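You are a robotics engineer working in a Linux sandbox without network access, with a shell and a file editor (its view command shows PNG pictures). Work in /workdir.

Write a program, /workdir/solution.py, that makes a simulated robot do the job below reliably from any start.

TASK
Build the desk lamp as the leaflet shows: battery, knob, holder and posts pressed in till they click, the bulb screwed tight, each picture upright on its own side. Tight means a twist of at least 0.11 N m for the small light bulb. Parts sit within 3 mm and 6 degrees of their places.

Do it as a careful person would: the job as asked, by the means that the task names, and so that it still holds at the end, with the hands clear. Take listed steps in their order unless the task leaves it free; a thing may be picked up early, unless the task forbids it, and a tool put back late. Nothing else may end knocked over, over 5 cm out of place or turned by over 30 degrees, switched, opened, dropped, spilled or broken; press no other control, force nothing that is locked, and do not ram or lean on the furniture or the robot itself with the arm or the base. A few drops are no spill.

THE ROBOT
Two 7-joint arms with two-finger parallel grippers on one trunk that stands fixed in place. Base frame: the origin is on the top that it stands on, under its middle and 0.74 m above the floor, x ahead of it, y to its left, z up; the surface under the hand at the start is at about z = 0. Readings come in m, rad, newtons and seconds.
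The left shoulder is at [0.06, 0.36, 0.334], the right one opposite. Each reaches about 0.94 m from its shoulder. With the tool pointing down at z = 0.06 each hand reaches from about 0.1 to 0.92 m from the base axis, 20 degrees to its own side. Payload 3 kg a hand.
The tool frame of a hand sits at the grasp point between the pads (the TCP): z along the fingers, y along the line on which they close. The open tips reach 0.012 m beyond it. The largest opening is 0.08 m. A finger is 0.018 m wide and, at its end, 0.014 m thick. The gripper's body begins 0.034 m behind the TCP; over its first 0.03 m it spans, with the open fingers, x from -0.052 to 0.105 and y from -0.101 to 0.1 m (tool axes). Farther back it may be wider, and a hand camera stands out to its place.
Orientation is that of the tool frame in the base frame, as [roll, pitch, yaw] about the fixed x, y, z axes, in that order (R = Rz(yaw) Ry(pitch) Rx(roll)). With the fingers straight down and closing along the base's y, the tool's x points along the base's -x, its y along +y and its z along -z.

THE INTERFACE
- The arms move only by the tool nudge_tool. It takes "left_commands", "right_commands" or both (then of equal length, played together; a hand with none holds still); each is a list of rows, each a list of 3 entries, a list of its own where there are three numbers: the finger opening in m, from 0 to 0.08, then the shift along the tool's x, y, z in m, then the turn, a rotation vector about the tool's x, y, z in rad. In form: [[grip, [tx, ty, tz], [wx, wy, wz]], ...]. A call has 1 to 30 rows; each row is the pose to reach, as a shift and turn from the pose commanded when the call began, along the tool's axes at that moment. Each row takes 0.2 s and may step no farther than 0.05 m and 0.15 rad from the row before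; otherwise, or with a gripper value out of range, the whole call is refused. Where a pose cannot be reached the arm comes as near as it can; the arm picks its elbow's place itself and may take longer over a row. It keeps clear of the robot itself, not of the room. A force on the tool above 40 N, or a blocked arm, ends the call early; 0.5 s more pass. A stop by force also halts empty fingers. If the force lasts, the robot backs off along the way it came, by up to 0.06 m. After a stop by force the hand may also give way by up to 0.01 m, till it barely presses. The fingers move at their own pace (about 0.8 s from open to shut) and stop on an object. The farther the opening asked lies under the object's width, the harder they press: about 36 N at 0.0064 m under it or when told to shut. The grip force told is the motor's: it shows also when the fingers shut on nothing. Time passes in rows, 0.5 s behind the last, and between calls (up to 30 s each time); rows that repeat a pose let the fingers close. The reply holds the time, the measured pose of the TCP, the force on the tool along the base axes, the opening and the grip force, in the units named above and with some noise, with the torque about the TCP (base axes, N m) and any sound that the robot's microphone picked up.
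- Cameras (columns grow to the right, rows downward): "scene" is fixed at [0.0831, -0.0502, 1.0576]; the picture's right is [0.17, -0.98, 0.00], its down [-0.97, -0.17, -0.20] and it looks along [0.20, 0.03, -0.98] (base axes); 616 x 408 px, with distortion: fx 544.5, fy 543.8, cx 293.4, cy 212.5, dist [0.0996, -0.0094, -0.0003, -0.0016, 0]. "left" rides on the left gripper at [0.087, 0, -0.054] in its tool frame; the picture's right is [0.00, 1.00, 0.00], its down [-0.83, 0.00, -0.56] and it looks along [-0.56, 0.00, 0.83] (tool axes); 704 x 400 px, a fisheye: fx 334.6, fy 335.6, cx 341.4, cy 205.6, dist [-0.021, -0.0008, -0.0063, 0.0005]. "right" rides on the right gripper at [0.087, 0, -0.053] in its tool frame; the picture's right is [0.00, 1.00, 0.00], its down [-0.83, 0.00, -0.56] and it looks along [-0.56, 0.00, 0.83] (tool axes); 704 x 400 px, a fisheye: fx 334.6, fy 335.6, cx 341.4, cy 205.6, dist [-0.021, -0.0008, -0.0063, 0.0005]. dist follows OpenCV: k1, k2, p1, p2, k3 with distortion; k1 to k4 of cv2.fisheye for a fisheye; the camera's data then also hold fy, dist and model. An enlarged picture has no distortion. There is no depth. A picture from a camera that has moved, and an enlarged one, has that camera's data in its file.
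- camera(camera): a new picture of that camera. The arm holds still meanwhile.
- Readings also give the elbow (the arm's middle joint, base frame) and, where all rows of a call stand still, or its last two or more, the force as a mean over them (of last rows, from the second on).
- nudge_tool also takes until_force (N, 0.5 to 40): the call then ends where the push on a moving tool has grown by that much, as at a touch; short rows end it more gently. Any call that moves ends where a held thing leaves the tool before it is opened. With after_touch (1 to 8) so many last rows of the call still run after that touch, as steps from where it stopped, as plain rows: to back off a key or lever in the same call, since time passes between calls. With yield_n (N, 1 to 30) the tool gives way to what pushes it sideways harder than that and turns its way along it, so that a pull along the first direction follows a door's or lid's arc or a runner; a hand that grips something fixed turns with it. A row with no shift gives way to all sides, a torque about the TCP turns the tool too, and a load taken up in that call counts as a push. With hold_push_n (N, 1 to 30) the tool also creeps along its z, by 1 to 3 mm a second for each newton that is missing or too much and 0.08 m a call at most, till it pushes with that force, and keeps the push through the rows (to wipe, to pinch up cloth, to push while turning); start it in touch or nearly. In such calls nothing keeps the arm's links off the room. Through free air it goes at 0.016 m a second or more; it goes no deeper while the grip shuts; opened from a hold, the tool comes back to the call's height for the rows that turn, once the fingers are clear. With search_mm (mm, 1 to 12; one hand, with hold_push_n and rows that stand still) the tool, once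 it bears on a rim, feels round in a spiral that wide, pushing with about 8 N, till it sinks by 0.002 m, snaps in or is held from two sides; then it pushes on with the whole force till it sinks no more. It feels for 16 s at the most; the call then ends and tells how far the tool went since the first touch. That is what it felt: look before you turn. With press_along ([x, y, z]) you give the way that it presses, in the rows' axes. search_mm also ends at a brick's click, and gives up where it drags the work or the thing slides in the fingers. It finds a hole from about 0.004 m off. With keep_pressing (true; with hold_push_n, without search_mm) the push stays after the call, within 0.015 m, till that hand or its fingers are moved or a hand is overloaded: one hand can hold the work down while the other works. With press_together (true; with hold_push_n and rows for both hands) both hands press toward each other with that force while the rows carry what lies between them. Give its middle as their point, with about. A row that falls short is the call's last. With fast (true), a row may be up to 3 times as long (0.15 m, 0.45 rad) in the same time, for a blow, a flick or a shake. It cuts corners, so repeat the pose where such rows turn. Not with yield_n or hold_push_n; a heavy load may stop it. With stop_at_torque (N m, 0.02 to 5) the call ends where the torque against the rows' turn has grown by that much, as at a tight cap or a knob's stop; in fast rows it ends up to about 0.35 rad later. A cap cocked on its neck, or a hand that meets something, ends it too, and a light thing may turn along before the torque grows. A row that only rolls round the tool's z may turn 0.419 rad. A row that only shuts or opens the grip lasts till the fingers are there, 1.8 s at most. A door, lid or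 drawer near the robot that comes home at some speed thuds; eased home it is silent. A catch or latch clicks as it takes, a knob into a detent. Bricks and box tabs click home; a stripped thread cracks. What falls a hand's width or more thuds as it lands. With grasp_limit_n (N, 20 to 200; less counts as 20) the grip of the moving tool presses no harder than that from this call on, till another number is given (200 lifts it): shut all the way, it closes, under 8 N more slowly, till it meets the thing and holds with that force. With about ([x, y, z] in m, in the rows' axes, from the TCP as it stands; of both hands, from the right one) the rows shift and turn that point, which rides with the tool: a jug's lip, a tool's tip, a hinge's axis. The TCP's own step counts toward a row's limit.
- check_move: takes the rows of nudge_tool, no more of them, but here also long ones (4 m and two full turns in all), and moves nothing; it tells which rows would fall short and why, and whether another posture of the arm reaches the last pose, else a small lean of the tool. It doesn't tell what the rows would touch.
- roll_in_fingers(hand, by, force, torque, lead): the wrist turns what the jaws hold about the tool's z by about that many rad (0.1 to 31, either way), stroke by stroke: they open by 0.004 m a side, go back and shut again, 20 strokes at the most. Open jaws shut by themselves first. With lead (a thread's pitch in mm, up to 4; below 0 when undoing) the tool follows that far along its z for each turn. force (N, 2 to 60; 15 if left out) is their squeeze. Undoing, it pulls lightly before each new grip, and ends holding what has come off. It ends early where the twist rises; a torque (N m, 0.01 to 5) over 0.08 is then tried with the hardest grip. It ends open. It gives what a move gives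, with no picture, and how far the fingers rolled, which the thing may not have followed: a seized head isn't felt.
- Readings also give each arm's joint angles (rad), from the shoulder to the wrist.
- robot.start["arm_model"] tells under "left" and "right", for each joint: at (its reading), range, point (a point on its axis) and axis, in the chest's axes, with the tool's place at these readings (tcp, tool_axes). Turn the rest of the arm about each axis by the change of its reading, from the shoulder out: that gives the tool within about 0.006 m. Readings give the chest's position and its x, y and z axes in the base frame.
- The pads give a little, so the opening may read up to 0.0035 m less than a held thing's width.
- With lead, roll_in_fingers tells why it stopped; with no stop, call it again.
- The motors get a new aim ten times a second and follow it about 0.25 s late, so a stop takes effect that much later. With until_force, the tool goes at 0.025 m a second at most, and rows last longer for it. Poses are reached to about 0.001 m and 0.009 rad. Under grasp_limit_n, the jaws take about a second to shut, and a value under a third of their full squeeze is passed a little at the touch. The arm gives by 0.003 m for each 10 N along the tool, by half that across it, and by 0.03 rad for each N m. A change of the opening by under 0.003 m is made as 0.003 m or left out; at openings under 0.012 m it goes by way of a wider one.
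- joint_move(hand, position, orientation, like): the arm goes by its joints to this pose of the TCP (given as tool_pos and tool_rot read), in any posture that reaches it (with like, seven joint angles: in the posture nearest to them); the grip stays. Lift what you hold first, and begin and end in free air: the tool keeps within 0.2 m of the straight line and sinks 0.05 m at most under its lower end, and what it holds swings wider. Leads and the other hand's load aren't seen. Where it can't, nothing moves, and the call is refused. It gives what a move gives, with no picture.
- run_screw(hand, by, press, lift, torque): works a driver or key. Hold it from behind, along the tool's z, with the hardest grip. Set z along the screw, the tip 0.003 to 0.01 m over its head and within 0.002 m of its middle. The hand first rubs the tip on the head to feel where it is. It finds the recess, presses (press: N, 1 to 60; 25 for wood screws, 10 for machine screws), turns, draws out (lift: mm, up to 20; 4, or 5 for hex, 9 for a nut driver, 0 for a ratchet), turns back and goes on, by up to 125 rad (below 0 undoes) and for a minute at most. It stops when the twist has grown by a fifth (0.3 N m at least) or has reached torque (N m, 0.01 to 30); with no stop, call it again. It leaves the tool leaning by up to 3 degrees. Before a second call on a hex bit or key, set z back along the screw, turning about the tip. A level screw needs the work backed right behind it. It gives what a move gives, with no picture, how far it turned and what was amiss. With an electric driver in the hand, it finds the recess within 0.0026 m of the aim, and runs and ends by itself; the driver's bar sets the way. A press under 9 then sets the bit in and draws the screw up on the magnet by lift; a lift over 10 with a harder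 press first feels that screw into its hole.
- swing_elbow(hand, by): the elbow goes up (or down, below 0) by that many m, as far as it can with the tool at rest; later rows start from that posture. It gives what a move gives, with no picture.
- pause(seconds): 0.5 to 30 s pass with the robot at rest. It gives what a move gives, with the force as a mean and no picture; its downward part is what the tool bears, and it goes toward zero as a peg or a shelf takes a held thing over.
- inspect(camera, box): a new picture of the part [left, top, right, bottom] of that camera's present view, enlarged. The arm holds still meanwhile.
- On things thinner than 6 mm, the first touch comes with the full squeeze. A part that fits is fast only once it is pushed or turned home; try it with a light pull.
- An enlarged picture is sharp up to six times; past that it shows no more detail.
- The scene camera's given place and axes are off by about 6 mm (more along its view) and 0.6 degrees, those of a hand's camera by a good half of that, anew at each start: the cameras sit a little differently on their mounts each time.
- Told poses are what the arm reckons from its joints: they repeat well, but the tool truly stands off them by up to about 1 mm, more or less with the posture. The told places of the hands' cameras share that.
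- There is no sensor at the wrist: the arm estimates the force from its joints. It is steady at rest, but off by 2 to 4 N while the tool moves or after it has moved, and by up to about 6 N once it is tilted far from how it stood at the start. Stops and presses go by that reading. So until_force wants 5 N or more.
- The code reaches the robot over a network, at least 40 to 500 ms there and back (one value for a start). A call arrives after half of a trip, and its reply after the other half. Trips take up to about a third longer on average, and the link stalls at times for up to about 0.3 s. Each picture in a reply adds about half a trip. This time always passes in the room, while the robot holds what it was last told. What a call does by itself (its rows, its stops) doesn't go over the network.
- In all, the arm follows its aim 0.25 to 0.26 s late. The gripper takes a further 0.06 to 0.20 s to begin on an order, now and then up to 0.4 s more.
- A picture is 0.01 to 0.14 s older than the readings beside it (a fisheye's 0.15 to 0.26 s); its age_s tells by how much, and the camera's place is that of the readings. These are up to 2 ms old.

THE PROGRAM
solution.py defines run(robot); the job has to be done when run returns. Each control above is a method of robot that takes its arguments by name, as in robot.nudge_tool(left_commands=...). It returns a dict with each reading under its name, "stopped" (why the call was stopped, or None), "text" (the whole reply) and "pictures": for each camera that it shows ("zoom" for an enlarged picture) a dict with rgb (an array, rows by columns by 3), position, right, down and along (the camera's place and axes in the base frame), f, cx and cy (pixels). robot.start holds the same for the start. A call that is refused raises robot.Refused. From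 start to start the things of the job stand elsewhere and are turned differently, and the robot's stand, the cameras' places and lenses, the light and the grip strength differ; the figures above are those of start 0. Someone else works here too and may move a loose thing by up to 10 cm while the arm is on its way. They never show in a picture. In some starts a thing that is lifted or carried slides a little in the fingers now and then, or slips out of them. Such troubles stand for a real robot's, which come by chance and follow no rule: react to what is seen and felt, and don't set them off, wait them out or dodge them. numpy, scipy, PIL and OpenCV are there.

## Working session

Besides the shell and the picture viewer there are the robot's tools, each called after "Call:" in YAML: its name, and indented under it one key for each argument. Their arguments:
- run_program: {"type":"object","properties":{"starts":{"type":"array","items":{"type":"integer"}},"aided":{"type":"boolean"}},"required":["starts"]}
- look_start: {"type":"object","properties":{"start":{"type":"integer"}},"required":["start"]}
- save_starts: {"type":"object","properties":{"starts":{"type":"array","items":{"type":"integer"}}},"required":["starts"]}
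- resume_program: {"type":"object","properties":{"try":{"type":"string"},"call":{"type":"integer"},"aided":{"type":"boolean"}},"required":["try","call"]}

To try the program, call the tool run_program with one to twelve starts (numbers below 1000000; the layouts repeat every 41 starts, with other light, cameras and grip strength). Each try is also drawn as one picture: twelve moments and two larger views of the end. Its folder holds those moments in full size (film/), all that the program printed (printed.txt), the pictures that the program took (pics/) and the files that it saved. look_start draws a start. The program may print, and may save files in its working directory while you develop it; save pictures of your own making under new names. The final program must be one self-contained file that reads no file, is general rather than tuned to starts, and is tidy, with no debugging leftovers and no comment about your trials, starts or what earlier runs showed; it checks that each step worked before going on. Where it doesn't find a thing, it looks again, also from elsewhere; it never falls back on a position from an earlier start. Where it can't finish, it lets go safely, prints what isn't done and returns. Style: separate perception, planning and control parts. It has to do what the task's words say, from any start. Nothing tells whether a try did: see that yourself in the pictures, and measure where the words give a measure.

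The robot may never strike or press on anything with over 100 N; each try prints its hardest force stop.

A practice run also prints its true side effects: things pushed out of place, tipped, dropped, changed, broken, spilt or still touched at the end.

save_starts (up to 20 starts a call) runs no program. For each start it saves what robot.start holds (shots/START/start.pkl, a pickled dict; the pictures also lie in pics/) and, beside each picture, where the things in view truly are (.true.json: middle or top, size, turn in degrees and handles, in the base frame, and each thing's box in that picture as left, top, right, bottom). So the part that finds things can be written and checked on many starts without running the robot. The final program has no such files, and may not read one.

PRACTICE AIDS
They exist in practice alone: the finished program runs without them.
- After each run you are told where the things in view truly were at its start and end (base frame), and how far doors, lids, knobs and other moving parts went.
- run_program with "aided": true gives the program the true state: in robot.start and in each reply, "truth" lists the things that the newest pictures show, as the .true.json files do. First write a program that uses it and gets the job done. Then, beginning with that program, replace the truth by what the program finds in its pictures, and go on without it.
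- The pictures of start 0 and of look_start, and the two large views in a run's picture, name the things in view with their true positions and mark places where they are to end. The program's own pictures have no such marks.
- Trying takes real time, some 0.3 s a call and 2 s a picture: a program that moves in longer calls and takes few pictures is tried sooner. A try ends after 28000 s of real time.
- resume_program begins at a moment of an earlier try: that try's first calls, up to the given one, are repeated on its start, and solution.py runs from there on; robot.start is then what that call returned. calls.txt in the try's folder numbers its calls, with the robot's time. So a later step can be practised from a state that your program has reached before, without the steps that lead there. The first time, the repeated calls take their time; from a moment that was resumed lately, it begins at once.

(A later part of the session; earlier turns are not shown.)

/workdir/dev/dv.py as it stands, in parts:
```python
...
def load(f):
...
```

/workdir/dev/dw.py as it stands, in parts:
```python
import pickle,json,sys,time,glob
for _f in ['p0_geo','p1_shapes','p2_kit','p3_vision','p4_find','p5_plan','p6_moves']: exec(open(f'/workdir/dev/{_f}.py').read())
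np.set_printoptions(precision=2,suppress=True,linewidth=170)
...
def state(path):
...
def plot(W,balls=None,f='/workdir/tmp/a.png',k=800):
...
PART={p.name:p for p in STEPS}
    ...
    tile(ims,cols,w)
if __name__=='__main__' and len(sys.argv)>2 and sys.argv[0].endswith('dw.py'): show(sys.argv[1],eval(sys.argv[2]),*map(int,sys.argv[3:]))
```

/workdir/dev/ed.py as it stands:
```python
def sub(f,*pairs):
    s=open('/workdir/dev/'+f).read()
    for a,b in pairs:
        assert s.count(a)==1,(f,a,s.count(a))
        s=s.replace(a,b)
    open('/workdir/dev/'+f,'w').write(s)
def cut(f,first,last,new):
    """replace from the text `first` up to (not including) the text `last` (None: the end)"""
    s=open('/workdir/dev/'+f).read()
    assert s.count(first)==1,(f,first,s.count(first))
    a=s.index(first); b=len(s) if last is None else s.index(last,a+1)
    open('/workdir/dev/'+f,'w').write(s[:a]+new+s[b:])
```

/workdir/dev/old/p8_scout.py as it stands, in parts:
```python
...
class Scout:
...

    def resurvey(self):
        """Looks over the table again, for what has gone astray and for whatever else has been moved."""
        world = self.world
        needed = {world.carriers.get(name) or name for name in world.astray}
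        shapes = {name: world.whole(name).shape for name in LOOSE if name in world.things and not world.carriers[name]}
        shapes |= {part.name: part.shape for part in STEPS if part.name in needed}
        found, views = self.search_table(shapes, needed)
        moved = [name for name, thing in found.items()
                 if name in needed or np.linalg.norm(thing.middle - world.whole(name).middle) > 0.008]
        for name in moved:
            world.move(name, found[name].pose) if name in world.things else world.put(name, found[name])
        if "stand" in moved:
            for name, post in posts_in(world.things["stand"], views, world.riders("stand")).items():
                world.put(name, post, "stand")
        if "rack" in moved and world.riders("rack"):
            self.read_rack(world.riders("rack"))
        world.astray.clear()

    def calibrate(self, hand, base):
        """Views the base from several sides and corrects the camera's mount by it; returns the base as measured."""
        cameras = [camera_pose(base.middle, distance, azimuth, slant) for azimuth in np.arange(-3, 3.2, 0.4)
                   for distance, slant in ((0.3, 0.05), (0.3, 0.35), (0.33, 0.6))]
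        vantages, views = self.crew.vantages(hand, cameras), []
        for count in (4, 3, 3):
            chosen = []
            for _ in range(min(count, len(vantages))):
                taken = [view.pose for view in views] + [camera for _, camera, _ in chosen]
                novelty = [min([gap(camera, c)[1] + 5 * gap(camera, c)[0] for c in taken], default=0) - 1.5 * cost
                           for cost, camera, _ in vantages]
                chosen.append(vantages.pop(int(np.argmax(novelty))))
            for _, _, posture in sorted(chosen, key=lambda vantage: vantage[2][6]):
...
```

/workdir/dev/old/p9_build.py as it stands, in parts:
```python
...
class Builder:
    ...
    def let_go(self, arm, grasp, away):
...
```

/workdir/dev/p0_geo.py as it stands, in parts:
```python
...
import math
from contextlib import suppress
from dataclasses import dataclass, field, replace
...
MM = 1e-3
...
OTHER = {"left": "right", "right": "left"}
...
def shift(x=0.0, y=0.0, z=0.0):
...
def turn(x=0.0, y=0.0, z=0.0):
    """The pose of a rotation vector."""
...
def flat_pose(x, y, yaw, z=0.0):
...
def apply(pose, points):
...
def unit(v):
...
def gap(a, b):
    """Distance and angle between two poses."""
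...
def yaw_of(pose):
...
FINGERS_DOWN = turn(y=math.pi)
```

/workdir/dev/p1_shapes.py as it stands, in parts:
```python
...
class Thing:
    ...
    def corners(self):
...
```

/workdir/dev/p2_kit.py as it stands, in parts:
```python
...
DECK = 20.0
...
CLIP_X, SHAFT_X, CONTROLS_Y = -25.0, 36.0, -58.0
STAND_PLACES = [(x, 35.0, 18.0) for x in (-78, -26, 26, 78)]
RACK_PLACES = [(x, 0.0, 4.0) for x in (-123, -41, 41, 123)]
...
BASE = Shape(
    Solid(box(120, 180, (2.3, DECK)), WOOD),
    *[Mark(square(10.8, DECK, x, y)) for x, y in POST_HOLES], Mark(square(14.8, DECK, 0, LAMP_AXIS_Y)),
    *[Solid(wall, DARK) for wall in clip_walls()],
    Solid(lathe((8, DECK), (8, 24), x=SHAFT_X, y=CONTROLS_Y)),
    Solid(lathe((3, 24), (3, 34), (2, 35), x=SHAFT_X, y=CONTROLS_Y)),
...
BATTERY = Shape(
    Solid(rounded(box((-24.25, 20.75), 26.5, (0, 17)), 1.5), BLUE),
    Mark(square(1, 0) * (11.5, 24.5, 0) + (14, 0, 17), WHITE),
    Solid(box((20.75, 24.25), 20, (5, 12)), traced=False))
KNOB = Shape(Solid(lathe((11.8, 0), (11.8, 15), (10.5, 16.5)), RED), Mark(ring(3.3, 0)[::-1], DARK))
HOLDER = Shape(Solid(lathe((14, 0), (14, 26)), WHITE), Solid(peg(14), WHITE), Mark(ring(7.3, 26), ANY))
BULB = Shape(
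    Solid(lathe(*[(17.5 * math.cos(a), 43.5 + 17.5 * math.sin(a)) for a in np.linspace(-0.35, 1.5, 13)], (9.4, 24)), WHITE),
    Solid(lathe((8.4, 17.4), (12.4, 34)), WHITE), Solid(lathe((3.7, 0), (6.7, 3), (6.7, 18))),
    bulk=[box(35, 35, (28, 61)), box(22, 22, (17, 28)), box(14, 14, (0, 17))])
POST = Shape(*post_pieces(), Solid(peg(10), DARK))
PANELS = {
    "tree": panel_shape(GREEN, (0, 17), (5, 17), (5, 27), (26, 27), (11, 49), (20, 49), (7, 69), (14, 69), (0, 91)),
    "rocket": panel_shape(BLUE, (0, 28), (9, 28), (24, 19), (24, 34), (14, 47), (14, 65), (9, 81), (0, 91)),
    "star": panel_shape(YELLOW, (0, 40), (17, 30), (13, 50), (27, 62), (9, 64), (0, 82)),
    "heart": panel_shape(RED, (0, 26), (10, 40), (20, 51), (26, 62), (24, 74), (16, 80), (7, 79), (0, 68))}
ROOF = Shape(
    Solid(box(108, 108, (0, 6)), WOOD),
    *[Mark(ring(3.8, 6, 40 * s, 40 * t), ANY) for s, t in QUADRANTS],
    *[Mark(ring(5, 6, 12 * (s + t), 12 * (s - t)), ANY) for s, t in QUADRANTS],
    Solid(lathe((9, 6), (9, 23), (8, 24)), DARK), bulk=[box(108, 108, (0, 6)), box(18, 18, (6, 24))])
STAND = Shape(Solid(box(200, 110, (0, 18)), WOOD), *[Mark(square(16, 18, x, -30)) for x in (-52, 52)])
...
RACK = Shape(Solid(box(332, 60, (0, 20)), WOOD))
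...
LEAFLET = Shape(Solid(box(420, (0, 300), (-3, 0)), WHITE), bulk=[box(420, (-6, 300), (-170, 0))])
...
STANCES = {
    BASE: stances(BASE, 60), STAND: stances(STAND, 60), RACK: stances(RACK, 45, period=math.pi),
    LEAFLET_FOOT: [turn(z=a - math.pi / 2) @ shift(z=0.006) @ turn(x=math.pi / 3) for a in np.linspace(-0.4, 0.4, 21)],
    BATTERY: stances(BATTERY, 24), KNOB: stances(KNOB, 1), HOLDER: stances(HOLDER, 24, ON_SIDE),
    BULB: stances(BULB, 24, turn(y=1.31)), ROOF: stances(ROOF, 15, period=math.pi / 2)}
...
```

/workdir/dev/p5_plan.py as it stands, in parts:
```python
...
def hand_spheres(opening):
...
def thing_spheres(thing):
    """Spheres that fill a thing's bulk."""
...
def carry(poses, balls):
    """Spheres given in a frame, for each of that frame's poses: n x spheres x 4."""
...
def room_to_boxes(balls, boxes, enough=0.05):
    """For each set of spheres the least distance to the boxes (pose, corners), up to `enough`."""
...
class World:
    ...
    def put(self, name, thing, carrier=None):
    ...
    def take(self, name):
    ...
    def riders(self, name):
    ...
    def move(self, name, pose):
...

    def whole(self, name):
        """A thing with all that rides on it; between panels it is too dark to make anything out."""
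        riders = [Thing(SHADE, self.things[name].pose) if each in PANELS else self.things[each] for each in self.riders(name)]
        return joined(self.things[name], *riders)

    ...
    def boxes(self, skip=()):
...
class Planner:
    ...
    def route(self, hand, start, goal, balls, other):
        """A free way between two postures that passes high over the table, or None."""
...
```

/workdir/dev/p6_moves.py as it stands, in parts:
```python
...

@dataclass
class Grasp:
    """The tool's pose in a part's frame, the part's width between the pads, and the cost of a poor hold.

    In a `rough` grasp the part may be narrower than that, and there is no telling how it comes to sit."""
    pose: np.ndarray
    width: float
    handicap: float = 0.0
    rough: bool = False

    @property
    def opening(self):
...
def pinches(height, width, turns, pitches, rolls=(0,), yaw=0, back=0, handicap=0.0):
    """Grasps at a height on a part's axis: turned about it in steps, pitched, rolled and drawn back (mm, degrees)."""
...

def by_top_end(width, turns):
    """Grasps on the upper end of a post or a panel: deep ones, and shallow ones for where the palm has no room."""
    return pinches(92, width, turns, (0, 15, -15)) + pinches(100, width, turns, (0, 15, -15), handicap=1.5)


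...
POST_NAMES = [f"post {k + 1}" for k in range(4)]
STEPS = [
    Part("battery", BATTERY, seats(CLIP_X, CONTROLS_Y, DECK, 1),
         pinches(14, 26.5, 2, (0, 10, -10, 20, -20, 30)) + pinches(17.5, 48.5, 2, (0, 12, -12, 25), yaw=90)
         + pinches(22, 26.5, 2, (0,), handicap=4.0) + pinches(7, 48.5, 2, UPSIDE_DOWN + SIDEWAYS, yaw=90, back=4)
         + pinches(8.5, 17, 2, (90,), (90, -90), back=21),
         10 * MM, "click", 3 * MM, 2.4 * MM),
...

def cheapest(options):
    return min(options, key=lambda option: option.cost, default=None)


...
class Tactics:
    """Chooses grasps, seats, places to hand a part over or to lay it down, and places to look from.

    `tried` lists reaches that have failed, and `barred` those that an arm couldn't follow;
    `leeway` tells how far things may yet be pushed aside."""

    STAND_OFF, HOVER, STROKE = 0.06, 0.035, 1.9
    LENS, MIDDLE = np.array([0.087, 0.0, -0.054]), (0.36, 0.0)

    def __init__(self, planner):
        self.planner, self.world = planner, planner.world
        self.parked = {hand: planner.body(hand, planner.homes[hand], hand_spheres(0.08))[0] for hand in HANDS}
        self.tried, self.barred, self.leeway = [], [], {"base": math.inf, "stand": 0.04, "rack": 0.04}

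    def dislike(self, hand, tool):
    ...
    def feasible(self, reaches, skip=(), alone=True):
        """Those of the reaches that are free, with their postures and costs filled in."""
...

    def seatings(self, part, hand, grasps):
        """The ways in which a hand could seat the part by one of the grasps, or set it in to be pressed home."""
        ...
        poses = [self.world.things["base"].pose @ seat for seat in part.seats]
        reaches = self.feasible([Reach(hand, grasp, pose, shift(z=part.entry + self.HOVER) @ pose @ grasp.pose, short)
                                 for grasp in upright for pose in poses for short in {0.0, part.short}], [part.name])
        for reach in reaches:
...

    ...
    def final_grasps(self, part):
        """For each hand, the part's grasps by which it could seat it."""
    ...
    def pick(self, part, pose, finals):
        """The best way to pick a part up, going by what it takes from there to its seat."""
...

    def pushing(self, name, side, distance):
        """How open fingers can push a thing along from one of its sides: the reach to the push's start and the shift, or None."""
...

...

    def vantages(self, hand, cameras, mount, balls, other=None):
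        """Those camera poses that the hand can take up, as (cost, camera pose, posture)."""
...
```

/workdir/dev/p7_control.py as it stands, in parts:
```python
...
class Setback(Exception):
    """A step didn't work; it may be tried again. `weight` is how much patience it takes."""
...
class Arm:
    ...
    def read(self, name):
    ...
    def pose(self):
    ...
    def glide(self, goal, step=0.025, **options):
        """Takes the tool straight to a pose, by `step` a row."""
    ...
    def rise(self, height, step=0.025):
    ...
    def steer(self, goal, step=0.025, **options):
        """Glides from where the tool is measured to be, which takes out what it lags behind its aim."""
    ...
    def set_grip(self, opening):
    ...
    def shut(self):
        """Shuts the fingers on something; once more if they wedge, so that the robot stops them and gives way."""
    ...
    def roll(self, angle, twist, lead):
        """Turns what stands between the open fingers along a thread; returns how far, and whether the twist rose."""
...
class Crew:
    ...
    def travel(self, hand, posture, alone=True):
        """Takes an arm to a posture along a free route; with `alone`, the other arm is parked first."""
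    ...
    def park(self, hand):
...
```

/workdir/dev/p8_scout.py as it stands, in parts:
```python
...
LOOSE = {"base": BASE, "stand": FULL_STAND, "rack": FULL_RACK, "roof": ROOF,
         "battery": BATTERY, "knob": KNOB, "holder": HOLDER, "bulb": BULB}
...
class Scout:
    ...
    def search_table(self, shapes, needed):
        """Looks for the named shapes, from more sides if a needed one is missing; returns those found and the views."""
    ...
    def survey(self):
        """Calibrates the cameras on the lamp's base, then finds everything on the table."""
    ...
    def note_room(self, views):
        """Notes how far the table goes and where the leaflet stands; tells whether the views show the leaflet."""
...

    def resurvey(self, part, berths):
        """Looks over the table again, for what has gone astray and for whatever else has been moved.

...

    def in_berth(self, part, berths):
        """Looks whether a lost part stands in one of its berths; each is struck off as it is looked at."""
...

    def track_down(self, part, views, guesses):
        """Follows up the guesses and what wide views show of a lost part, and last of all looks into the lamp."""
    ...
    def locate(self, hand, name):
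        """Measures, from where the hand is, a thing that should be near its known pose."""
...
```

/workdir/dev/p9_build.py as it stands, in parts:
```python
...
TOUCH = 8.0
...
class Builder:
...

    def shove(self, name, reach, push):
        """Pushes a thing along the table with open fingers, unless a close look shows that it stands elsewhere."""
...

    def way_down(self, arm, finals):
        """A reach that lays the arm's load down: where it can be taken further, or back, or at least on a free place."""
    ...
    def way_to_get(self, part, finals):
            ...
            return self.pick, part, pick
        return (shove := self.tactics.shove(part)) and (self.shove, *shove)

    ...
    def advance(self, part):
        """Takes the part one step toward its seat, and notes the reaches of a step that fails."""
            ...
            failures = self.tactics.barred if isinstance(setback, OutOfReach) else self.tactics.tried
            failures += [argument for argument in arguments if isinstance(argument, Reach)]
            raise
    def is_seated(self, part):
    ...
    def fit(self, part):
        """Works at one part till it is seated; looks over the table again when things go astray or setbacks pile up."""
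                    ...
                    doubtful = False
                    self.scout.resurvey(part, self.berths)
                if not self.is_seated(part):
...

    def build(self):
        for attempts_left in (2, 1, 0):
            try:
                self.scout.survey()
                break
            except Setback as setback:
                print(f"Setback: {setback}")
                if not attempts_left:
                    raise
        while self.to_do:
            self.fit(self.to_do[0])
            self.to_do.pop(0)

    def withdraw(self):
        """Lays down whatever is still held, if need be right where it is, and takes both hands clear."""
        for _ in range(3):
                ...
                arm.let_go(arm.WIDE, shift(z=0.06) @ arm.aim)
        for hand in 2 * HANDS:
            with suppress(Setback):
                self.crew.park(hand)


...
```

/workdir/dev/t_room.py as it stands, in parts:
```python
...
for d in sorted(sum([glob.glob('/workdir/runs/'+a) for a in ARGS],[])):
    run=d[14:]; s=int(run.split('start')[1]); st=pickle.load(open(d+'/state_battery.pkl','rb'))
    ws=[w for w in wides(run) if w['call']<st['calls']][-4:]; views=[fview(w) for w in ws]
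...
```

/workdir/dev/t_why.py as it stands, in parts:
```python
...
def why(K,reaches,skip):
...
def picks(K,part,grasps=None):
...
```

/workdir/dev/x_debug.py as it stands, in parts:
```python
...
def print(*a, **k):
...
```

```bash
cd /workdir/dev; export OMP_NUM_THREADS=1; cat > /tmp/e.py <<'EOF'
from ed import *
sub('p0_geo.py',('from contextlib import suppress','from contextlib import contextmanager, suppress'))
sub('p5_plan.py',
('''    def whole(self, name):''','''    @contextmanager
    def supposing(self, name, by):
        """Shifts a thing in thought only."""
        things = dict(self.things)
        self.move(name, shift(*by) @ things[name].pose)
        yield
        self.things.update(things)

    def whole(self, name):'''))
sub('p6_moves.py',
('''

@dataclass
class Reach:''','''
# Where the base and the rack can be gripped to slide them along: by the battery's clip, and across the empty board.
HANDLES = {"base": [*moved(pinches(DECK + 15, 55, 2, (0, 15, -15), yaw=90), CLIP_X, CONTROLS_Y),
                    *[grasp for x in (-19.5, 19.5) for grasp in moved(pinches(DECK + 15, 32.8, 2, (0, 15, -15)), CLIP_X + x, CONTROLS_Y)]],
           "rack": [grasp for x in (-120, -60, 0, 60, 120) for grasp in moved(pinches(18, 60, 2, (0, 15, -15)), x, 0)],
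           "stand": []}


@dataclass
class Reach:'''),
('''def by_top_end(width, turns):''','''def moved(grasps, x, y):
    return [replace(grasp, pose=shift(x * MM, y * MM) @ grasp.pose) for grasp in grasps]


def by_top_end(width, turns):'''),
('''def cheapest(options):''','''@dataclass
class Move:
    """A shift of the base, the stand or the rack along the table: pushed by open fingers, or towed in their grip."""
    name: str
    reach: Reach
    by: np.ndarray
    towed: bool
    cost: float


def cheapest(options):'''),
('''    `leeway` tells how far things may yet be pushed aside."""

    STAND_OFF, HOVER, STROKE = 0.06, 0.035, 1.9
''','''    `origins` tells where the stand and the rack stood before they were moved aside."""

    STAND_OFF, HOVER, STROKE, LEEWAY, PUSH_GAP = 0.06, 0.035, 1.9, 0.038, 0.009
'''),
('''self.tried, self.barred, self.leeway = [], [], {"base": math.inf, "stand": 0.04, "rack": 0.04}''','''self.tried, self.barred, self.origins = [], [], {}'''),
('''    def seatings(self, part, hand, grasps):''','''    def seatings(self, part, hand, grasps, gone=()):'''),
('''for short in {0.0, part.short}], [part.name])''','''for short in {0.0, part.short}], [part.name, *gone])'''))
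cut('p6_moves.py','    def pushing(self, name, side, distance):','    def vantages(self','''    def pushes(self, name, by):
        """Places for open fingers beside a thing from which they can push it by a shift that is square to one of its sides."""
        thing = self.world.things[name]
        heading = (math.atan2(by[1], by[0]) - yaw_of(thing.pose)) / (math.pi / 2)
        side = round(heading)
        depth, breadth = np.roll(thing.shape.high[:2], side)
        span = min(0.7 * breadth, 0.07)
        places = [shift(-depth - 0.009 - self.PUSH_GAP - 0.01 * lean, along, 0.018) @ turn(y=-lean) for lean in (0, 0.3)
                  for along in np.unique(np.linspace(-1, 1, 5) * min(breadth - span / 2 - 0.02, 0.03))]
        return [Grasp(turn(z=side * math.pi / 2) @ place @ turn(z=flip) @ FINGERS_DOWN, span)
                for place in places for flip in (0, math.pi) if abs(heading - side) < 0.1]

    def moving(self, name, by):
        """The best way to shift a thing along the table, or None."""
        thing, group, options = self.world.things[name], [name, *self.world.riders(name)], []
        sweep = np.array([shift(*(by + 0.005 * unit(by)) * share) for share in np.linspace(0, 1, 10)])
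        room = room_to_boxes(carry(sweep, thing_spheres(thing)), self.world.boxes(group))
        if room.min() < min(0.002, room[0] - 0.002):
            return None
        for towed, grasps in ((False, self.pushes(name, by)), (True, HANDLES[name])):
            starts = self.feasible([Reach(hand, grasp, thing.pose, shift(z=0.06) @ thing.pose @ grasp.pose)
                                    for hand in HANDS for grasp in grasps], [name] if towed else [])
            way = shift(*by + (not towed) * self.PUSH_GAP * unit(by))
            ends = [Reach(start.hand, start.grasp, way @ thing.pose, start.tool) for start in starts]
            self.feasible(ends, group)
            options += [Move(name, start, by, towed, start.cost + end.cost + towed)
                        for start, end in zip(starts, ends) if math.isfinite(end.cost)]
        return cheapest(options)

    def offset(self, name):
        """The shift that would take the stand or the rack back to its place."""
        middle = self.world.things[name].middle
        return (self.origins.get(name, middle) - middle) * (1, 1, 0)

    def way_back(self, name):
        """A move that takes the stand or the rack nearer to its place, or None."""
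        back = self.offset(name)
        shifts = sorted([axis * (axis @ back) for axis in self.world.things[name].pose[:3, :2].T], key=np.linalg.norm)
        moves = (self.moving(name, share * by) for share in (1, 0.75) for by in (back, *shifts[::-1]) if np.linalg.norm(by) > 0.015)
        return next(filter(None, moves), None)

    def rearrangement(self, names, trouble):
        """A short move of one of the things after which `trouble` is finite, and which can be undone if it has to be; or None."""
        best = None
        for distance in (0.02, 0.035, 0.05, 0.075, 0.1, 0.135, 0.17):
            if best and distance > 2 * np.linalg.norm(best.by):
                break
            for name, k in itertools.product(names, range(12)):
                by = (self.world.things[name].pose @ turn(z=k * math.pi / 6))[:3, 0] * distance
                far = name != "base" and np.linalg.norm(self.offset(name) - by) > self.LEEWAY
                if move := self.moving(name, by * (1, 1, 0)):
                    with self.world.supposing(name, move.by):
                        move.cost = trouble() + 0.3 * move.cost + 10 * distance + 3 * far
                        if move.cost < (best.cost if best else math.inf) and (not far or self.can_undo(move)):
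                            best = move
        return best

    def can_undo(self, move):
        """Whether a move just made could be undone once the parts have been taken off."""
        with self.world.without(self.world.riders(move.name)):
            return self.moving(move.name, -move.by) is not None

    def making_room(self, part):
        """A move that makes room to pick and fit the part, or None."""
        def trouble():
            return self.pick(part, self.world.things[part.name].pose, self.final_grasps(part)).cost
        return self.rearrangement(HANDLES, trouble)

    def seating_cost(self, parts):
        """What it takes to seat the parts in turn on the base where it stands; infinite if one of them can't be."""
        total = 0.0
        for k, part in enumerate(parts):
            gone = [earlier.name for earlier in parts[:k]]
            total += min([way.cost for hand in HANDS for way in self.seatings(part, hand, part.grasps, gone)], default=math.inf)
            if math.isinf(total):
                break
        return total

''')
EOF
PYTHONPATH=. python3 /tmp/e.py
```

```text
(no output)
```

```bash
cd /workdir/dev; export OMP_NUM_THREADS=1; cat > /tmp/e.py <<'EOF'
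from ed import *
sub('p5_plan.py',
('''    def supposing(self, name, by):
        """Shifts a thing in thought only."""
        things = dict(self.things)
        self.move(name, shift(*by) @ things[name].pose)
        yield
        self.things.update(things)
''','''    def in_thought(self):
        """Whatever is moved or taken meanwhile is put back afterwards."""
        before = dict(self.things), dict(self.carriers)
        yield
        self.things, self.carriers = before
'''))
sub('p6_moves.py',
('''    def seatings(self, part, hand, grasps, gone=()):''','''    def seatings(self, part, hand, grasps):'''),
('''for short in {0.0, part.short}], [part.name, *gone])''','''for short in {0.0, part.short}], [part.name])'''))
cut('p6_moves.py','    def rearrangement(self, names, trouble):','    def vantages(self','''    def rearrangement(self, names, trouble):
        """A short move of one of the things after which `trouble` is finite, and which can be undone if it has to be; or None."""
        world, best = self.world, None
        for distance, name, k in itertools.product((0.02, 0.035, 0.05, 0.075, 0.1, 0.135, 0.17), names, range(12)):
            if best and distance > 1.6 * np.linalg.norm(best.by):
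                break
            by = turn(z=yaw_of(world.things[name].pose) + k * math.pi / 6)[:3, 0] * distance
            far = name != "base" and np.linalg.norm(self.offset(name) - by) > self.LEEWAY
            if move := self.moving(name, by):
                with world.in_thought():
                    world.move(name, shift(*by) @ world.things[name].pose)
                    move.cost = trouble() + 0.3 * move.cost + 10 * distance + 3 * far
                    for rider in world.riders(name):
                        world.take(rider)
                    if move.cost < (best.cost if best else math.inf) and (not far or self.moving(name, -by)):
                        best = move
        return best

    def making_room(self, part):
        """A move that makes room to pick and fit the part, or None."""
        return self.rearrangement(HANDLES, lambda: self.pick(part, self.world.things[part.name].pose, self.final_grasps(part)).cost)

    def seating_cost(self):
        """The mean cost of seating the parts in turn on the base where it stands; infinite if one of them can't be."""
        total = 0.0
        with self.world.in_thought():
            for part in STEPS:
                if math.isfinite(total):
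                    total += min([way.cost for hand in HANDS for way in self.seatings(part, hand, part.grasps)], default=math.inf)
                    self.world.take(part.name)
        return total / len(STEPS)

    def better_site(self):
        """A move of the empty base to where every part can be seated; None if it stands at such a place, or there is none."""
        return None if math.isfinite(self.seating_cost()) else self.rearrangement(["base"], self.seating_cost)

''')
cut('p9_build.py','    def shove(self, name, reach, push):','    def way_down(self','''    def slide(self, move):
        """Pushes or tows a thing along the table, unless a close look shows that it stands elsewhere."""
        name, reach, way = move.name, move.reach, unit(move.by)
        arm, slack = self.arms[reach.hand], 0.0 if move.towed else self.tactics.PUSH_GAP
        self.crew.travel(reach.hand, reach.posture)
        arm.set_grip(arm.WIDE)
        self.scout.locate(reach.hand, name)
        thing = self.world.things[name]
        tool = thing.pose @ reach.grasp.pose
        if gap(tool, reach.tool)[0] > 0.005:
            return
        if name != "base":
            self.tactics.origins.setdefault(name, thing.middle)
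        arm.set_grip(reach.grasp.opening)
        if arm.steer(shift(z=0.03) @ tool, until_force=TOUCH) or arm.steer(tool, 0.005, until_force=TOUCH):
            arm.rise(0.06)
            raise Setback(f"the fingers don't get down to the {name}")
        if move.towed:
            arm.shut()
        blocked = arm.glide(shift(*move.by + slack * way) @ arm.aim, 0.004, until_force=20.0)
        distance = max((arm.pose - tool)[:3, 3] @ way - slack, 0.0)
        self.world.move(name, shift(*distance * way) @ thing.pose)
        arm.let_go(reach.grasp.opening, shift(*-0.7 * slack * way) @ arm.aim)
        arm.rise(0.06)
        arm.set_grip(arm.WIDE)
        self.world.astray.add(name)
        if blocked:
            raise Setback(f"the {name} doesn't slide freely")

''')
sub('p9_build.py',
('''        return (shove := self.tactics.shove(part)) and (self.shove, *shove)''','''        return (move := self.tactics.making_room(part)) and (self.slide, move)'''),
('''            failures += [argument for argument in arguments if isinstance(argument, Reach)]''',
 '''            failures += [each.reach if isinstance(each, Move) else each for each in arguments if isinstance(each, (Move, Reach))]'''),
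('''                    self.scout.resurvey(part, self.berths)''','''                    self.scout.recover(part, self.berths)'''),
('''    def build(self):
        for attempts_left in (2, 1, 0):
            try:
                self.scout.survey()
                break
            except Setback as setback:
                print(f"Setback: {setback}")
                if not attempts_left:
                    raise
        while self.to_do:
            self.fit(self.to_do[0])
            self.to_do.pop(0)
''','''    def arrange(self, next_move):
        """Makes the moves that `next_move` asks for, looking over the table after each."""
        for _ in range(5):
            try:
                if self.world.astray:
                    self.scout.resurvey()
                if not (move := next_move()):
                    return
                self.tactics.tried.append(move.reach)
                self.slide(move)
            except Setback as setback:
                print(f"Setback: {setback}")
                if isinstance(setback, Lost):
                    self.world.astray.add(setback.name)

    def build(self):
        for attempts_left in (2, 1, 0):
            try:
                self.scout.survey()
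                break
            except Setback as setback:
                print(f"Setback: {setback}")
                if not attempts_left:
                    raise
        self.arrange(self.tactics.better_site)
        while self.to_do:
            self.fit(self.to_do[0])
            self.to_do.pop(0)
'''),
('''        for hand in 2 * HANDS:
            with suppress(Setback):
                self.crew.park(hand)
''','''        self.arrange(self.tactics.way_back)
        for name in self.tactics.out_of_place():
            print(f"The {name} couldn't be put back.")
        for hand in 2 * HANDS:
            with suppress(Setback):
                self.crew.park(hand)
'''),
('''"""Lays down whatever is still held, if need be right where it is, and takes both hands clear."""''',
 '''"""Lays down whatever is still held, puts back what was moved aside, and takes both hands clear."""'''))
cut('p6_moves.py','    def way_back(self, name):','    def rearrangement(self','''    def out_of_place(self):
        return [name for name in self.origins if np.linalg.norm(self.offset(name)) > self.LEEWAY]

    def way_back(self):
        """A move that takes the stand or the rack, if it is out of place, nearer to where it stood; or None."""
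        for name, share in itertools.product(self.out_of_place(), (1, 0.75, 0.5)):
            back = share * self.offset(name)
            along = max((axis * (axis @ back) for axis in self.world.things[name].pose[:3, :2].T * (1, 1, 0)), key=np.linalg.norm)
            if move := self.moving(name, back) or self.moving(name, along):
                return move
        return None

''')
cut('p8_scout.py','    def resurvey(self, part, berths):','    def in_berth(self','''    def resurvey(self):
        """Looks over the table again, for the loose things that have gone astray or been moved; returns the views."""
        world = self.world
        shapes = {name: shape if name == "rack" else world.whole(name).shape
                  for name, shape in LOOSE.items() if name in world.things and not world.carriers[name]}
        found, views = self.search_table(shapes, world.astray & shapes.keys())
        for name, thing in found.items():
            before = world.things[name]
            end_for_end = name == "rack" and thing.pose[:3, 0] @ before.pose[:3, 0] < 0
            pose = thing.pose @ turn(z=math.pi * end_for_end)
            if name in world.astray or np.linalg.norm(apply(pose, before.shape.corners) - before.corners, axis=1).min() > 0.008:
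                world.move(name, pose)
        self.note_room(views)
        world.astray &= {part.name for part in STEPS} - world.things.keys()
        return views

    def recover(self, part, berths):
        """Looks over the table again, and for the part at hand if that has gone astray.

        `berths` are the places that it may have fallen into, as poses in their carriers' frames."""
        world = self.world
        last_seen = [world.things[part.name]] if part.name in world.things else []
        if part.name in world.astray:
            world.take(part.name)
        views = self.resurvey()
        if part.name in world.astray and not self.in_berth(part, berths):
            self.track_down(part, views, last_seen)
        world.astray.clear()

''')
EOF
PYTHONPATH=. python3 /tmp/e.py; ./build.sh; cat > t_sim.py <<'EOF'
# Plays the Builder's decisions on a believed world, teleporting things.
import sys
ARGS=sys.argv[1:]
sys.argv=['x']; exec(open('dw.py').read().split("if __name__")[0])
for _f in ['p7_control','p8_scout','p9_build']: exec(open(f'/workdir/dev/{_f}.py').read())
from types import SimpleNamespace as NS
LAY={int(k):v for k,v in json.load(open('layouts.json')).items()}
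def real(s):
    W,K=state(LAY[s]+'/state_battery.pkl')
    if s==29: W.right_wall=-.67
    if s==26: W.put('leaflet',Thing(LEAFLET,flat_pose(.631,.199,math.radians(-100))@shift(0,-.093,.006)@turn(x=math.pi/3)))
    return W,K
def random_world(seed):
    rng=np.random.default_rng(seed); W,K=state(LAY[20]+'/state_battery.pkl'); N=rng.normal; U=rng.uniform
    dx=rng.choice([0,-.05,-.1],p=[.6,.2,.2]); dy=rng.choice([0,-.05,-.1,-.2],p=[.4,.2,.3,.1]); W.right_wall=-.53+dy; W.back_wall=.75
    def fits(t,margin=.015):
        if t.corners[:,1].min()<W.right_wall+.06: return False
        balls=thing_spheres(t); balls[:,3]/=1.2
        return room_to_boxes(balls[None],W.boxes()).min()>margin
    while True:
        W.things.clear(); W.carriers.clear()
        W.put('leaflet',Thing(LEAFLET,flat_pose(U(.525,.575)+dx,N(.11,.05)+dy,N(-1.59,.05),.006)@turn(x=math.pi/3)))
        def place(name,shape,f,rest=np.eye(4),margin=.015):
            for _ in range(200):
                x,y,a=f(); P=turn(z=a)@rest; t=Thing(shape,shift(*(np.array([x+dx,y+dy])-apply(P,shape.middle)[:2]))@P)
                if fits(t,margin): W.put(name,t); return True
        if not place('rack',RACK,lambda:(N(.425,.035),N(.375,.03),math.radians(U(80,118))),margin=.008): continue
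        if not place('stand',STAND,lambda:(N(.365,.05),N(-.15,.04),math.radians(N(-90,11)))): continue
        if not place('base',BASE,lambda:(U(.17,.45),N(.09,.04),U(-3.14,3.14)),margin=.008): continue
        if not place('roof',ROOF,lambda:(U(.1,.31),U(.13,.38),U(-3,3))): continue
        if all(place(n,S,lambda:(U(.08,.6),U(-.36,.2),U(-3.14,3.14)),STANCES[S][0],.02) for n,S in (('battery',BATTERY),('knob',KNOB),('holder',HOLDER),('bulb',BULB))): break
    for n,p in zip(POST_NAMES,STAND_PLACES): W.put(n,Thing(POST,W.things['stand'].pose@shift(*np.array(p)*MM)),'stand')
    for n,p in zip(('star','rocket','heart','tree'),RACK_PLACES): W.put(n,Thing(PANELS[n],W.things['rack'].pose@shift(*np.array(p)*MM)),'rack')
    return W,K
class Sim(Builder):
    def __init__(s,W,K):
        s.world,s.tactics=W,K; s.arms={h:NS(hand=h,part=None,grasp=None,joints=K.planner.homes[h]) for h in HANDS}
        s.source=None; s.fumbles=s.snatches=0; s.txt=[]
    def go(s,r,load=None):
        P=s.tactics.planner; balls=hand_spheres(r.grasp.opening)
        if load: balls=np.vstack([balls,thing_spheres(Thing(load.shape,inv(r.grasp.pose)))])
        if P.route(r.hand,P.homes[r.hand],r.posture,balls,s.tactics.parked[OTHER[r.hand]]) is None: s.txt.append('NOROUTE')
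    def grab(s,part,r): a=s.arms[r.hand]; a.part,a.grasp=part,r.grasp
    def pick(s,part,r): s.go(r); s.source=(r.pose,s.world.carriers[part.name]); s.world.take(part.name); s.grab(part,r); s.txt.append(r.hand[0]+'%.0f'%r.cost)
    def snatch(s,part,r): s.go(r); s.snatches+=1; s.source,s.fumbles=None,s.FUMBLES; s.world.take(part.name); s.grab(part,r); s.txt.append('SNATCH')
    def drag(s,part,r,pull): s.go(r); s.snatches=0; s.world.move(part.name,shift(*pull)@r.pose); s.txt.append('DRAG')
    def put_down(s,part,r):
        s.go(r,part); back=s.source and r.pose is s.source[0]; s.world.put(part.name,Thing(part.shape,r.pose),s.source[1] if back else None); s.arms[r.hand].part=None; s.fumbles=0; s.txt.append('_')
    def hand_over(s,part,g,t): s.arms[g.hand].part=None; s.grab(part,t); s.txt.append('~')
    def seat(s,part,r): s.go(r,part); s.arms[r.hand].part=None; s.world.put(part.name,Thing(part.shape,r.pose),'base'); s.txt.append('>%.0f'%r.cost)
    def slide(s,m):
        s.go(m.reach); t=s.world.things[m.name]
        if m.name!='base': s.tactics.origins.setdefault(m.name,t.middle)
        s.world.move(m.name,shift(*m.by)@t.pose); s.txt.append('[%s %s %s %d,%d]'%('TOW' if m.towed else 'PUSH',m.name,m.reach.hand[0],*m.by[:2]*1e3))
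    def play(s):
        s.arrange(s.tactics.better_site); s.tactics.tried=[]
        for part in STEPS:
            s.txt.append(' '+part.name[:3]+':'); s.snatches=0
            for _ in range(14):
                if s.is_seated(part): break
                try: s.advance(part)
                except DeadEnd: s.txt.append('DEAD'); return False
            else: s.txt.append('LOOP'); return False
        s.arrange(s.tactics.way_back)
        if s.tactics.out_of_place(): s.txt.append('STRAYED'); return False
        return True
if ARGS:
    for k in eval(ARGS[0]):
        W,K=real(k) if k<100 else random_world(k); t0=time.time(); S=Sim(W,K); ok=S.play()
        print(k,'ok  ' if ok else 'FAIL',''.join(S.txt),'%.0fs'%(time.time()-t0),flush=True)
        if not ok: plot(W,f='/workdir/tmp/fail%d.png'%k)
EOF
python3 t_sim.py '[24,27,9]' > /tmp/o1 2>&1 & python3 t_sim.py '[28,29,14]' > /tmp/o2 2>&1; wait; cat /tmp/o1 /tmp/o2
```

```text
24 FAIL  bat:r3>2 kno:SNATCH_r1>1 hol:l3_l1~>0 bul:l1~>0 pos:r1>0 pos:r1>0 pos:r1>1 pos:r1>1 tre:DEAD 39s
27 ok    bat:l3>2 kno:l2>1 hol:r1~>1 bul:r0~>1 pos:l1>2 pos:l0>1 pos:r0>2 pos:r0>1 tre:l2>2 roc:l1>2 sta:l0>1 hea:l1>1 roo:r3>0 32s
9 ok   [PUSH base r 31,-95] bat:r0>2 kno:r1>2 hol:l0~>1 bul:l1~>1 pos:l0>0 pos:l0>0 pos:r0NOROUTE>1 pos:l0>2 tre:l1>0 roc:l1>1 sta:l0>1 hea:l1>1 roo:l2>1 50s
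28 ok   [TOW base r 15,-12] bat:r2>2 kno:r0>1 hol:l0~>1 bul:r1_r0~>1 pos:l0>1 pos:r1>1 pos:r0>2 pos:r0>1 tre:l1>2 roc:l1>2 sta:l1>1 hea:l1>1 roo:r3>0 81s
29 ok    bat:r1>2 kno:l4>1 hol:r1_r1~>1 bul:r2_r1~>1 pos:l3>1 pos:r1>1 pos:l4>2 pos:r1>1 tre:r4>2 roc:l1>2 sta:l0>0 hea:l0>1 roo:l2>1 32s
14 ok    bat:l1>2 kno:l2>1 hol:r1~>0 bul:r1~>0 pos:l0>0 pos:r1>0 pos:r1>0 pos:r1>1 tre:r6>1 roc:l1>1 sta:l1>0 hea:r3>0 roo:r2>0 22s
```

```bash
cd /workdir/dev; export OMP_NUM_THREADS=1; cat > /tmp/t.py <<'EOF'
import sys
sys.argv=['x']; exec(open('t_why.py').read().split("if args:")[0])
W,K=state('/workdir/runs/038_start24/state_tree.pkl'); part=PART['tree']; P=W.things['rack'].pose
for k in (3,9,0,6):
  for d in (.035,.05,.075,.1,.135,.17):
    by=turn(z=yaw_of(P)+k*math.pi/6)[:3,0]*d; m=K.moving('rack',by)
    with W.in_thought():
        W.move('rack',shift(*by)@P); c=K.pick(part,W.things['tree'].pose,K.final_grasps(part))
        print(by[:2]*1e3,'move',m and (m.reach.hand,round(m.cost,1)),'pick',c.reach and (c.reach.hand,round(c.cost,1)))
by=turn(z=yaw_of(P)+9*math.pi/6)[:3,0]*.075
why(K,[Reach(h,g,P,shift(z=.06)@P@g.pose) for h in HANDS for g in K.pushes('rack',by)[::1][:10:3]+K.pushes('rack',by)[10::3]],[])
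W.move('rack',shift(*by)@P); picks(K,part,part.grasps[:6])
EOF
python3 /tmp/t.py
```

```text
[-31.45 -15.35] move None pick None
[-44.93 -21.94] move None pick None
[-67.4 -32.9] move None pick None
[-89.86 -43.87] move None pick None
[-121.31  -59.23] move None pick None
[-152.77  -74.58] move None pick None
[31.45 15.35] move None pick None
[44.93 21.94] move None pick None
[67.4 32.9] move None pick None
[89.86 43.87] move None pick None
[121.31  59.23] move None pick ('left', np.float64(3.1))
[152.77  74.58] move None pick ('left', np.float64(1.4))
[-15.35  31.45] move None pick None
[-21.94  44.93] move None pick None
[-32.9  67.4] move None pick None
[-43.87  89.86] move None pick None
[-59.23 121.31] move None pick None
[-74.58 152.77] move None pick None
[ 15.35 -31.45] move None pick None
[ 21.94 -44.93] move None pick ('right', np.float64(6.8))
[ 32.9 -67.4] move None pick ('right', np.float64(5.3))
[ 43.87 -89.86] move None pick ('right', np.float64(4.4))
[  59.23 -121.31] move None pick ('right', np.float64(3.8))
[  74.58 -152.77] move None pick ('right', np.float64(3.2))
l yaw   26 lean  0 w 70 | hand -8.5 rocket head 4.7 | noIK noIK noIK noIK noIK
l yaw -154 lean  0 w 70 | hand -8.5 rocket head 4.7 | noIK noIK noIK noIK noIK
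l yaw   26 lean  0 w 70 | hand -8.5 heart head 4.7 | noIK noIK noIK noIK noIK
l yaw -154 lean  0 w 70 | hand -8.5 heart head 4.7 | noIK noIK noIK noIK noIK
l yaw   26 lean 17 w 70 | hand -0.9 mount4 head 3.8 | noIK noIK noIK noIK noIK
l yaw -154 lean 17 w 70 | hand -8.3 rocket head 3.8 | noIK noIK noIK noIK noIK
l yaw   26 lean 17 w 70 | hand -20.7 mount4 head 3.8 | noIK noIK noIK noIK noIK
l yaw -154 lean 17 w 70 | hand -27.3 mount4 head 3.8 | noIK noIK noIK noIK noIK
r yaw   26 lean  0 w 70 | hand -8.5 rocket head 4.7 | other4 other40 mount2-49 rightwall50 mount2-91
r yaw -154 lean  0 w 70 | hand -8.5 rocket head 4.7 | other-8 other27 mount2-54 rightwall50 mount2-88
r yaw   26 lean  0 w 70 | hand -8.5 heart head 4.7 | other-32 other2 other-61 other30 mount2-82
r yaw -154 lean  0 w 70 | hand -8.5 heart head 4.7 | other-43 other-11 other-70 other17 other-88
r yaw   26 lean 17 w 70 | hand -0.9 mount4 head 3.8 | mount211 other16 mount2-74 other16 mount2-83
r yaw -154 lean 17 w 70 | hand -8.3 rocket head 3.8 | other3 other3 mount2-78 other3 mount2-80
r yaw   26 lean 17 w 70 | hand -20.7 mount4 head 3.8 | other-21 other-21 mount2-79 other-21 mount2-76
r yaw -154 lean 17 w 70 | hand -27.3 mount4 head 3.8 | other-32 other-32 mount2-83 other-32 mount2-74
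l yaw  116 lean  0 w 3 | hand 17.0 heart head 82.4 | noIK noIK noIK noIK noIK
l yaw  116 lean 15 w 3 | hand 25.6 mount4 head 81.6 | noIK noIK noIK noIK noIK
l yaw  116 lean 15 w 3 | hand -7.6 heart head 81.6 | noIK noIK noIK noIK noIK
l yaw  -64 lean  0 w 3 | hand 29.6 heart head 82.4 | noIK noIK noIK noIK noIK
l yaw  -64 lean 15 w 3 | hand 16.7 heart head 81.6 | noIK noIK noIK noIK noIK
l yaw  -64 lean 15 w 3 | hand 25.6 mount4 head 81.6 | noIK noIK noIK noIK noIK
r yaw  116 lean  0 w 3 | hand 17.0 heart head 82.4 | noIK noIK noIK noIK noIK
r yaw  116 lean 15 w 3 | hand 25.6 mount4 head 81.6 | noIK noIK noIK noIK noIK
r yaw  116 lean 15 w 3 | hand -7.6 heart head 81.6 | mount4-9 mount42 mount2-37 mount414 mount2-57
r yaw  -64 lean  0 w 3 | hand 29.6 heart head 82.4 | noIK noIK noIK noIK noIK
r yaw  -64 lean 15 w 3 | hand 16.7 heart head 81.6 | noIK noIK noIK noIK noIK
r yaw  -64 lean 15 w 3 | hand 25.6 mount4 head 81.6 | noIK noIK noIK noIK noIK
```

```bash
cd /workdir/dev; ls -la; wc -l p[0-9]_*.py; cat build.sh
```

```text
total 360
drwxr-xr-x 9 agent agent  4096 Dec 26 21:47 .
drwxr-xr-x 9 agent agent  4096 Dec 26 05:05 ..
drwxr-xr-x 2 agent agent  4096 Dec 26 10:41 bak1
drwxr-xr-x 2 agent agent  4096 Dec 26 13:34 bak2
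drwxr-xr-x 2 agent agent  4096 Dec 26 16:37 bak3
drwxr-xr-x 2 agent agent  4096 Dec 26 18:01 bak4
drwxr-xr-x 2 agent agent  4096 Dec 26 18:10 bak5
drwxr-xr-x 2 agent agent  4096 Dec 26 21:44 bak6
-rw-r--r-- 1 agent agent  2098 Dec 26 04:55 body.py
-rwxr-xr-x 1 agent agent   138 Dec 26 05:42 build.sh
-rw-r--r-- 1 agent agent  1450 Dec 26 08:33 cmp.py
-rw-r--r-- 1 agent agent  6267 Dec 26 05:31 dv.py
-rw-r--r-- 1 agent agent  2928 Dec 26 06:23 dw.py
-rw-r--r-- 1 agent agent   527 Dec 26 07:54 ed.py
-rw-r--r-- 1 agent agent  2185 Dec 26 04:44 exlib.py
-rw-r--r-- 1 agent agent  2299 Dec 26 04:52 kin.py
-rw-r--r-- 1 agent agent  1110 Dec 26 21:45 layouts.json
-rw-r--r-- 1 agent agent  1658 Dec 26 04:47 leaf.py
-rwxr-xr-x 1 agent agent   776 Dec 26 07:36 log.sh
-rw-r--r-- 1 agent agent   507 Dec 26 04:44 mont.py
drwxr-xr-x 2 agent agent  4096 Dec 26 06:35 old
-rw-r--r-- 1 agent agent  1885 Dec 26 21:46 p0_geo.py
-rw-r--r-- 1 agent agent  7076 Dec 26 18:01 p1_shapes.py
-rw-r--r-- 1 agent agent  5897 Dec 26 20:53 p2_kit.py
-rw-r--r-- 1 agent agent 17041 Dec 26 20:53 p3_vision.py
-rw-r--r-- 1 agent agent 18746 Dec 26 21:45 p4_find.py
-rw-r--r-- 1 agent agent 18637 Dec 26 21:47 p5_plan.py
-rw-r--r-- 1 agent agent 30344 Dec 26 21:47 p6_moves.py
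-rw-r--r-- 1 agent agent 12620 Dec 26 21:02 p7_control.py
-rw-r--r-- 1 agent agent 14841 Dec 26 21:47 p8_scout.py
-rw-r--r-- 1 agent agent 24003 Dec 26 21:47 p9_build.py
-rw-r--r-- 1 agent agent  1234 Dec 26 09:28 refit.py
-rw-r--r-- 1 agent agent  1518 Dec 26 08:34 rel.py
-rwxr-xr-x 1 agent agent   765 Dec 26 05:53 resume.sh
-rw-r--r-- 1 agent agent   614 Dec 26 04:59 t1.py
-rw-r--r-- 1 agent agent   802 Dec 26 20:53 t_glimpse.py
-rw-r--r-- 1 agent agent   840 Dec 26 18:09 t_lost.py
-rw-r--r-- 1 agent agent  1134 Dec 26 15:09 t_panel.py
-rw-r--r-- 1 agent agent  3545 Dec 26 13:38 t_plan.py
-rw-r--r-- 1 agent agent  1382 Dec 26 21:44 t_room.py
-rw-r--r-- 1 agent agent  4959 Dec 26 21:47 t_sim.py
-rw-r--r-- 1 agent agent  1429 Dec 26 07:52 t_slide.py
-rw-r--r-- 1 agent agent  1816 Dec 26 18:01 t_study.py
-rw-r--r-- 1 agent agent  2346 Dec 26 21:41 t_why.py
-rw-r--r-- 1 agent agent  1277 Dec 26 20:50 t_wide.py
-rw-r--r-- 1 agent agent  1003 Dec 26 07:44 tr.py
-rw-r--r-- 1 agent agent   536 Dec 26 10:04 tv.py
-rw-r--r-- 1 agent agent   503 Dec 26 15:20 x_across.py
-rw-r--r-- 1 agent agent   298 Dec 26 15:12 x_batt.py
-rw-r--r-- 1 agent agent  3021 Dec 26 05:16 x_collect.py
-rw-r--r-- 1 agent agent  7441 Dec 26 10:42 x_debug.py
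-rw-r--r-- 1 agent agent  1324 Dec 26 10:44 x_drop.py
-rw-r--r-- 1 agent agent  2841 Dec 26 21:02 x_drop2.py
-rw-r--r-- 1 agent agent    12 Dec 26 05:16 x_flag.py
-rw-r--r-- 1 agent agent  1530 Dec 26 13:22 x_probe.py
    72 p0_geo.py
   146 p1_shapes.py
    99 p2_kit.py
   322 p3_vision.py
   329 p4_find.py
   369 p5_plan.py
   504 p6_moves.py
   299 p7_control.py
   247 p8_scout.py
   485 p9_build.py
  2872 total
#!/bin/bash
# usage: build.sh extra-files...
cd /workdir/dev; cat p[0-9]_*.py "$@" > ../solution.py; python3 -m py_compile ../solution.py
```

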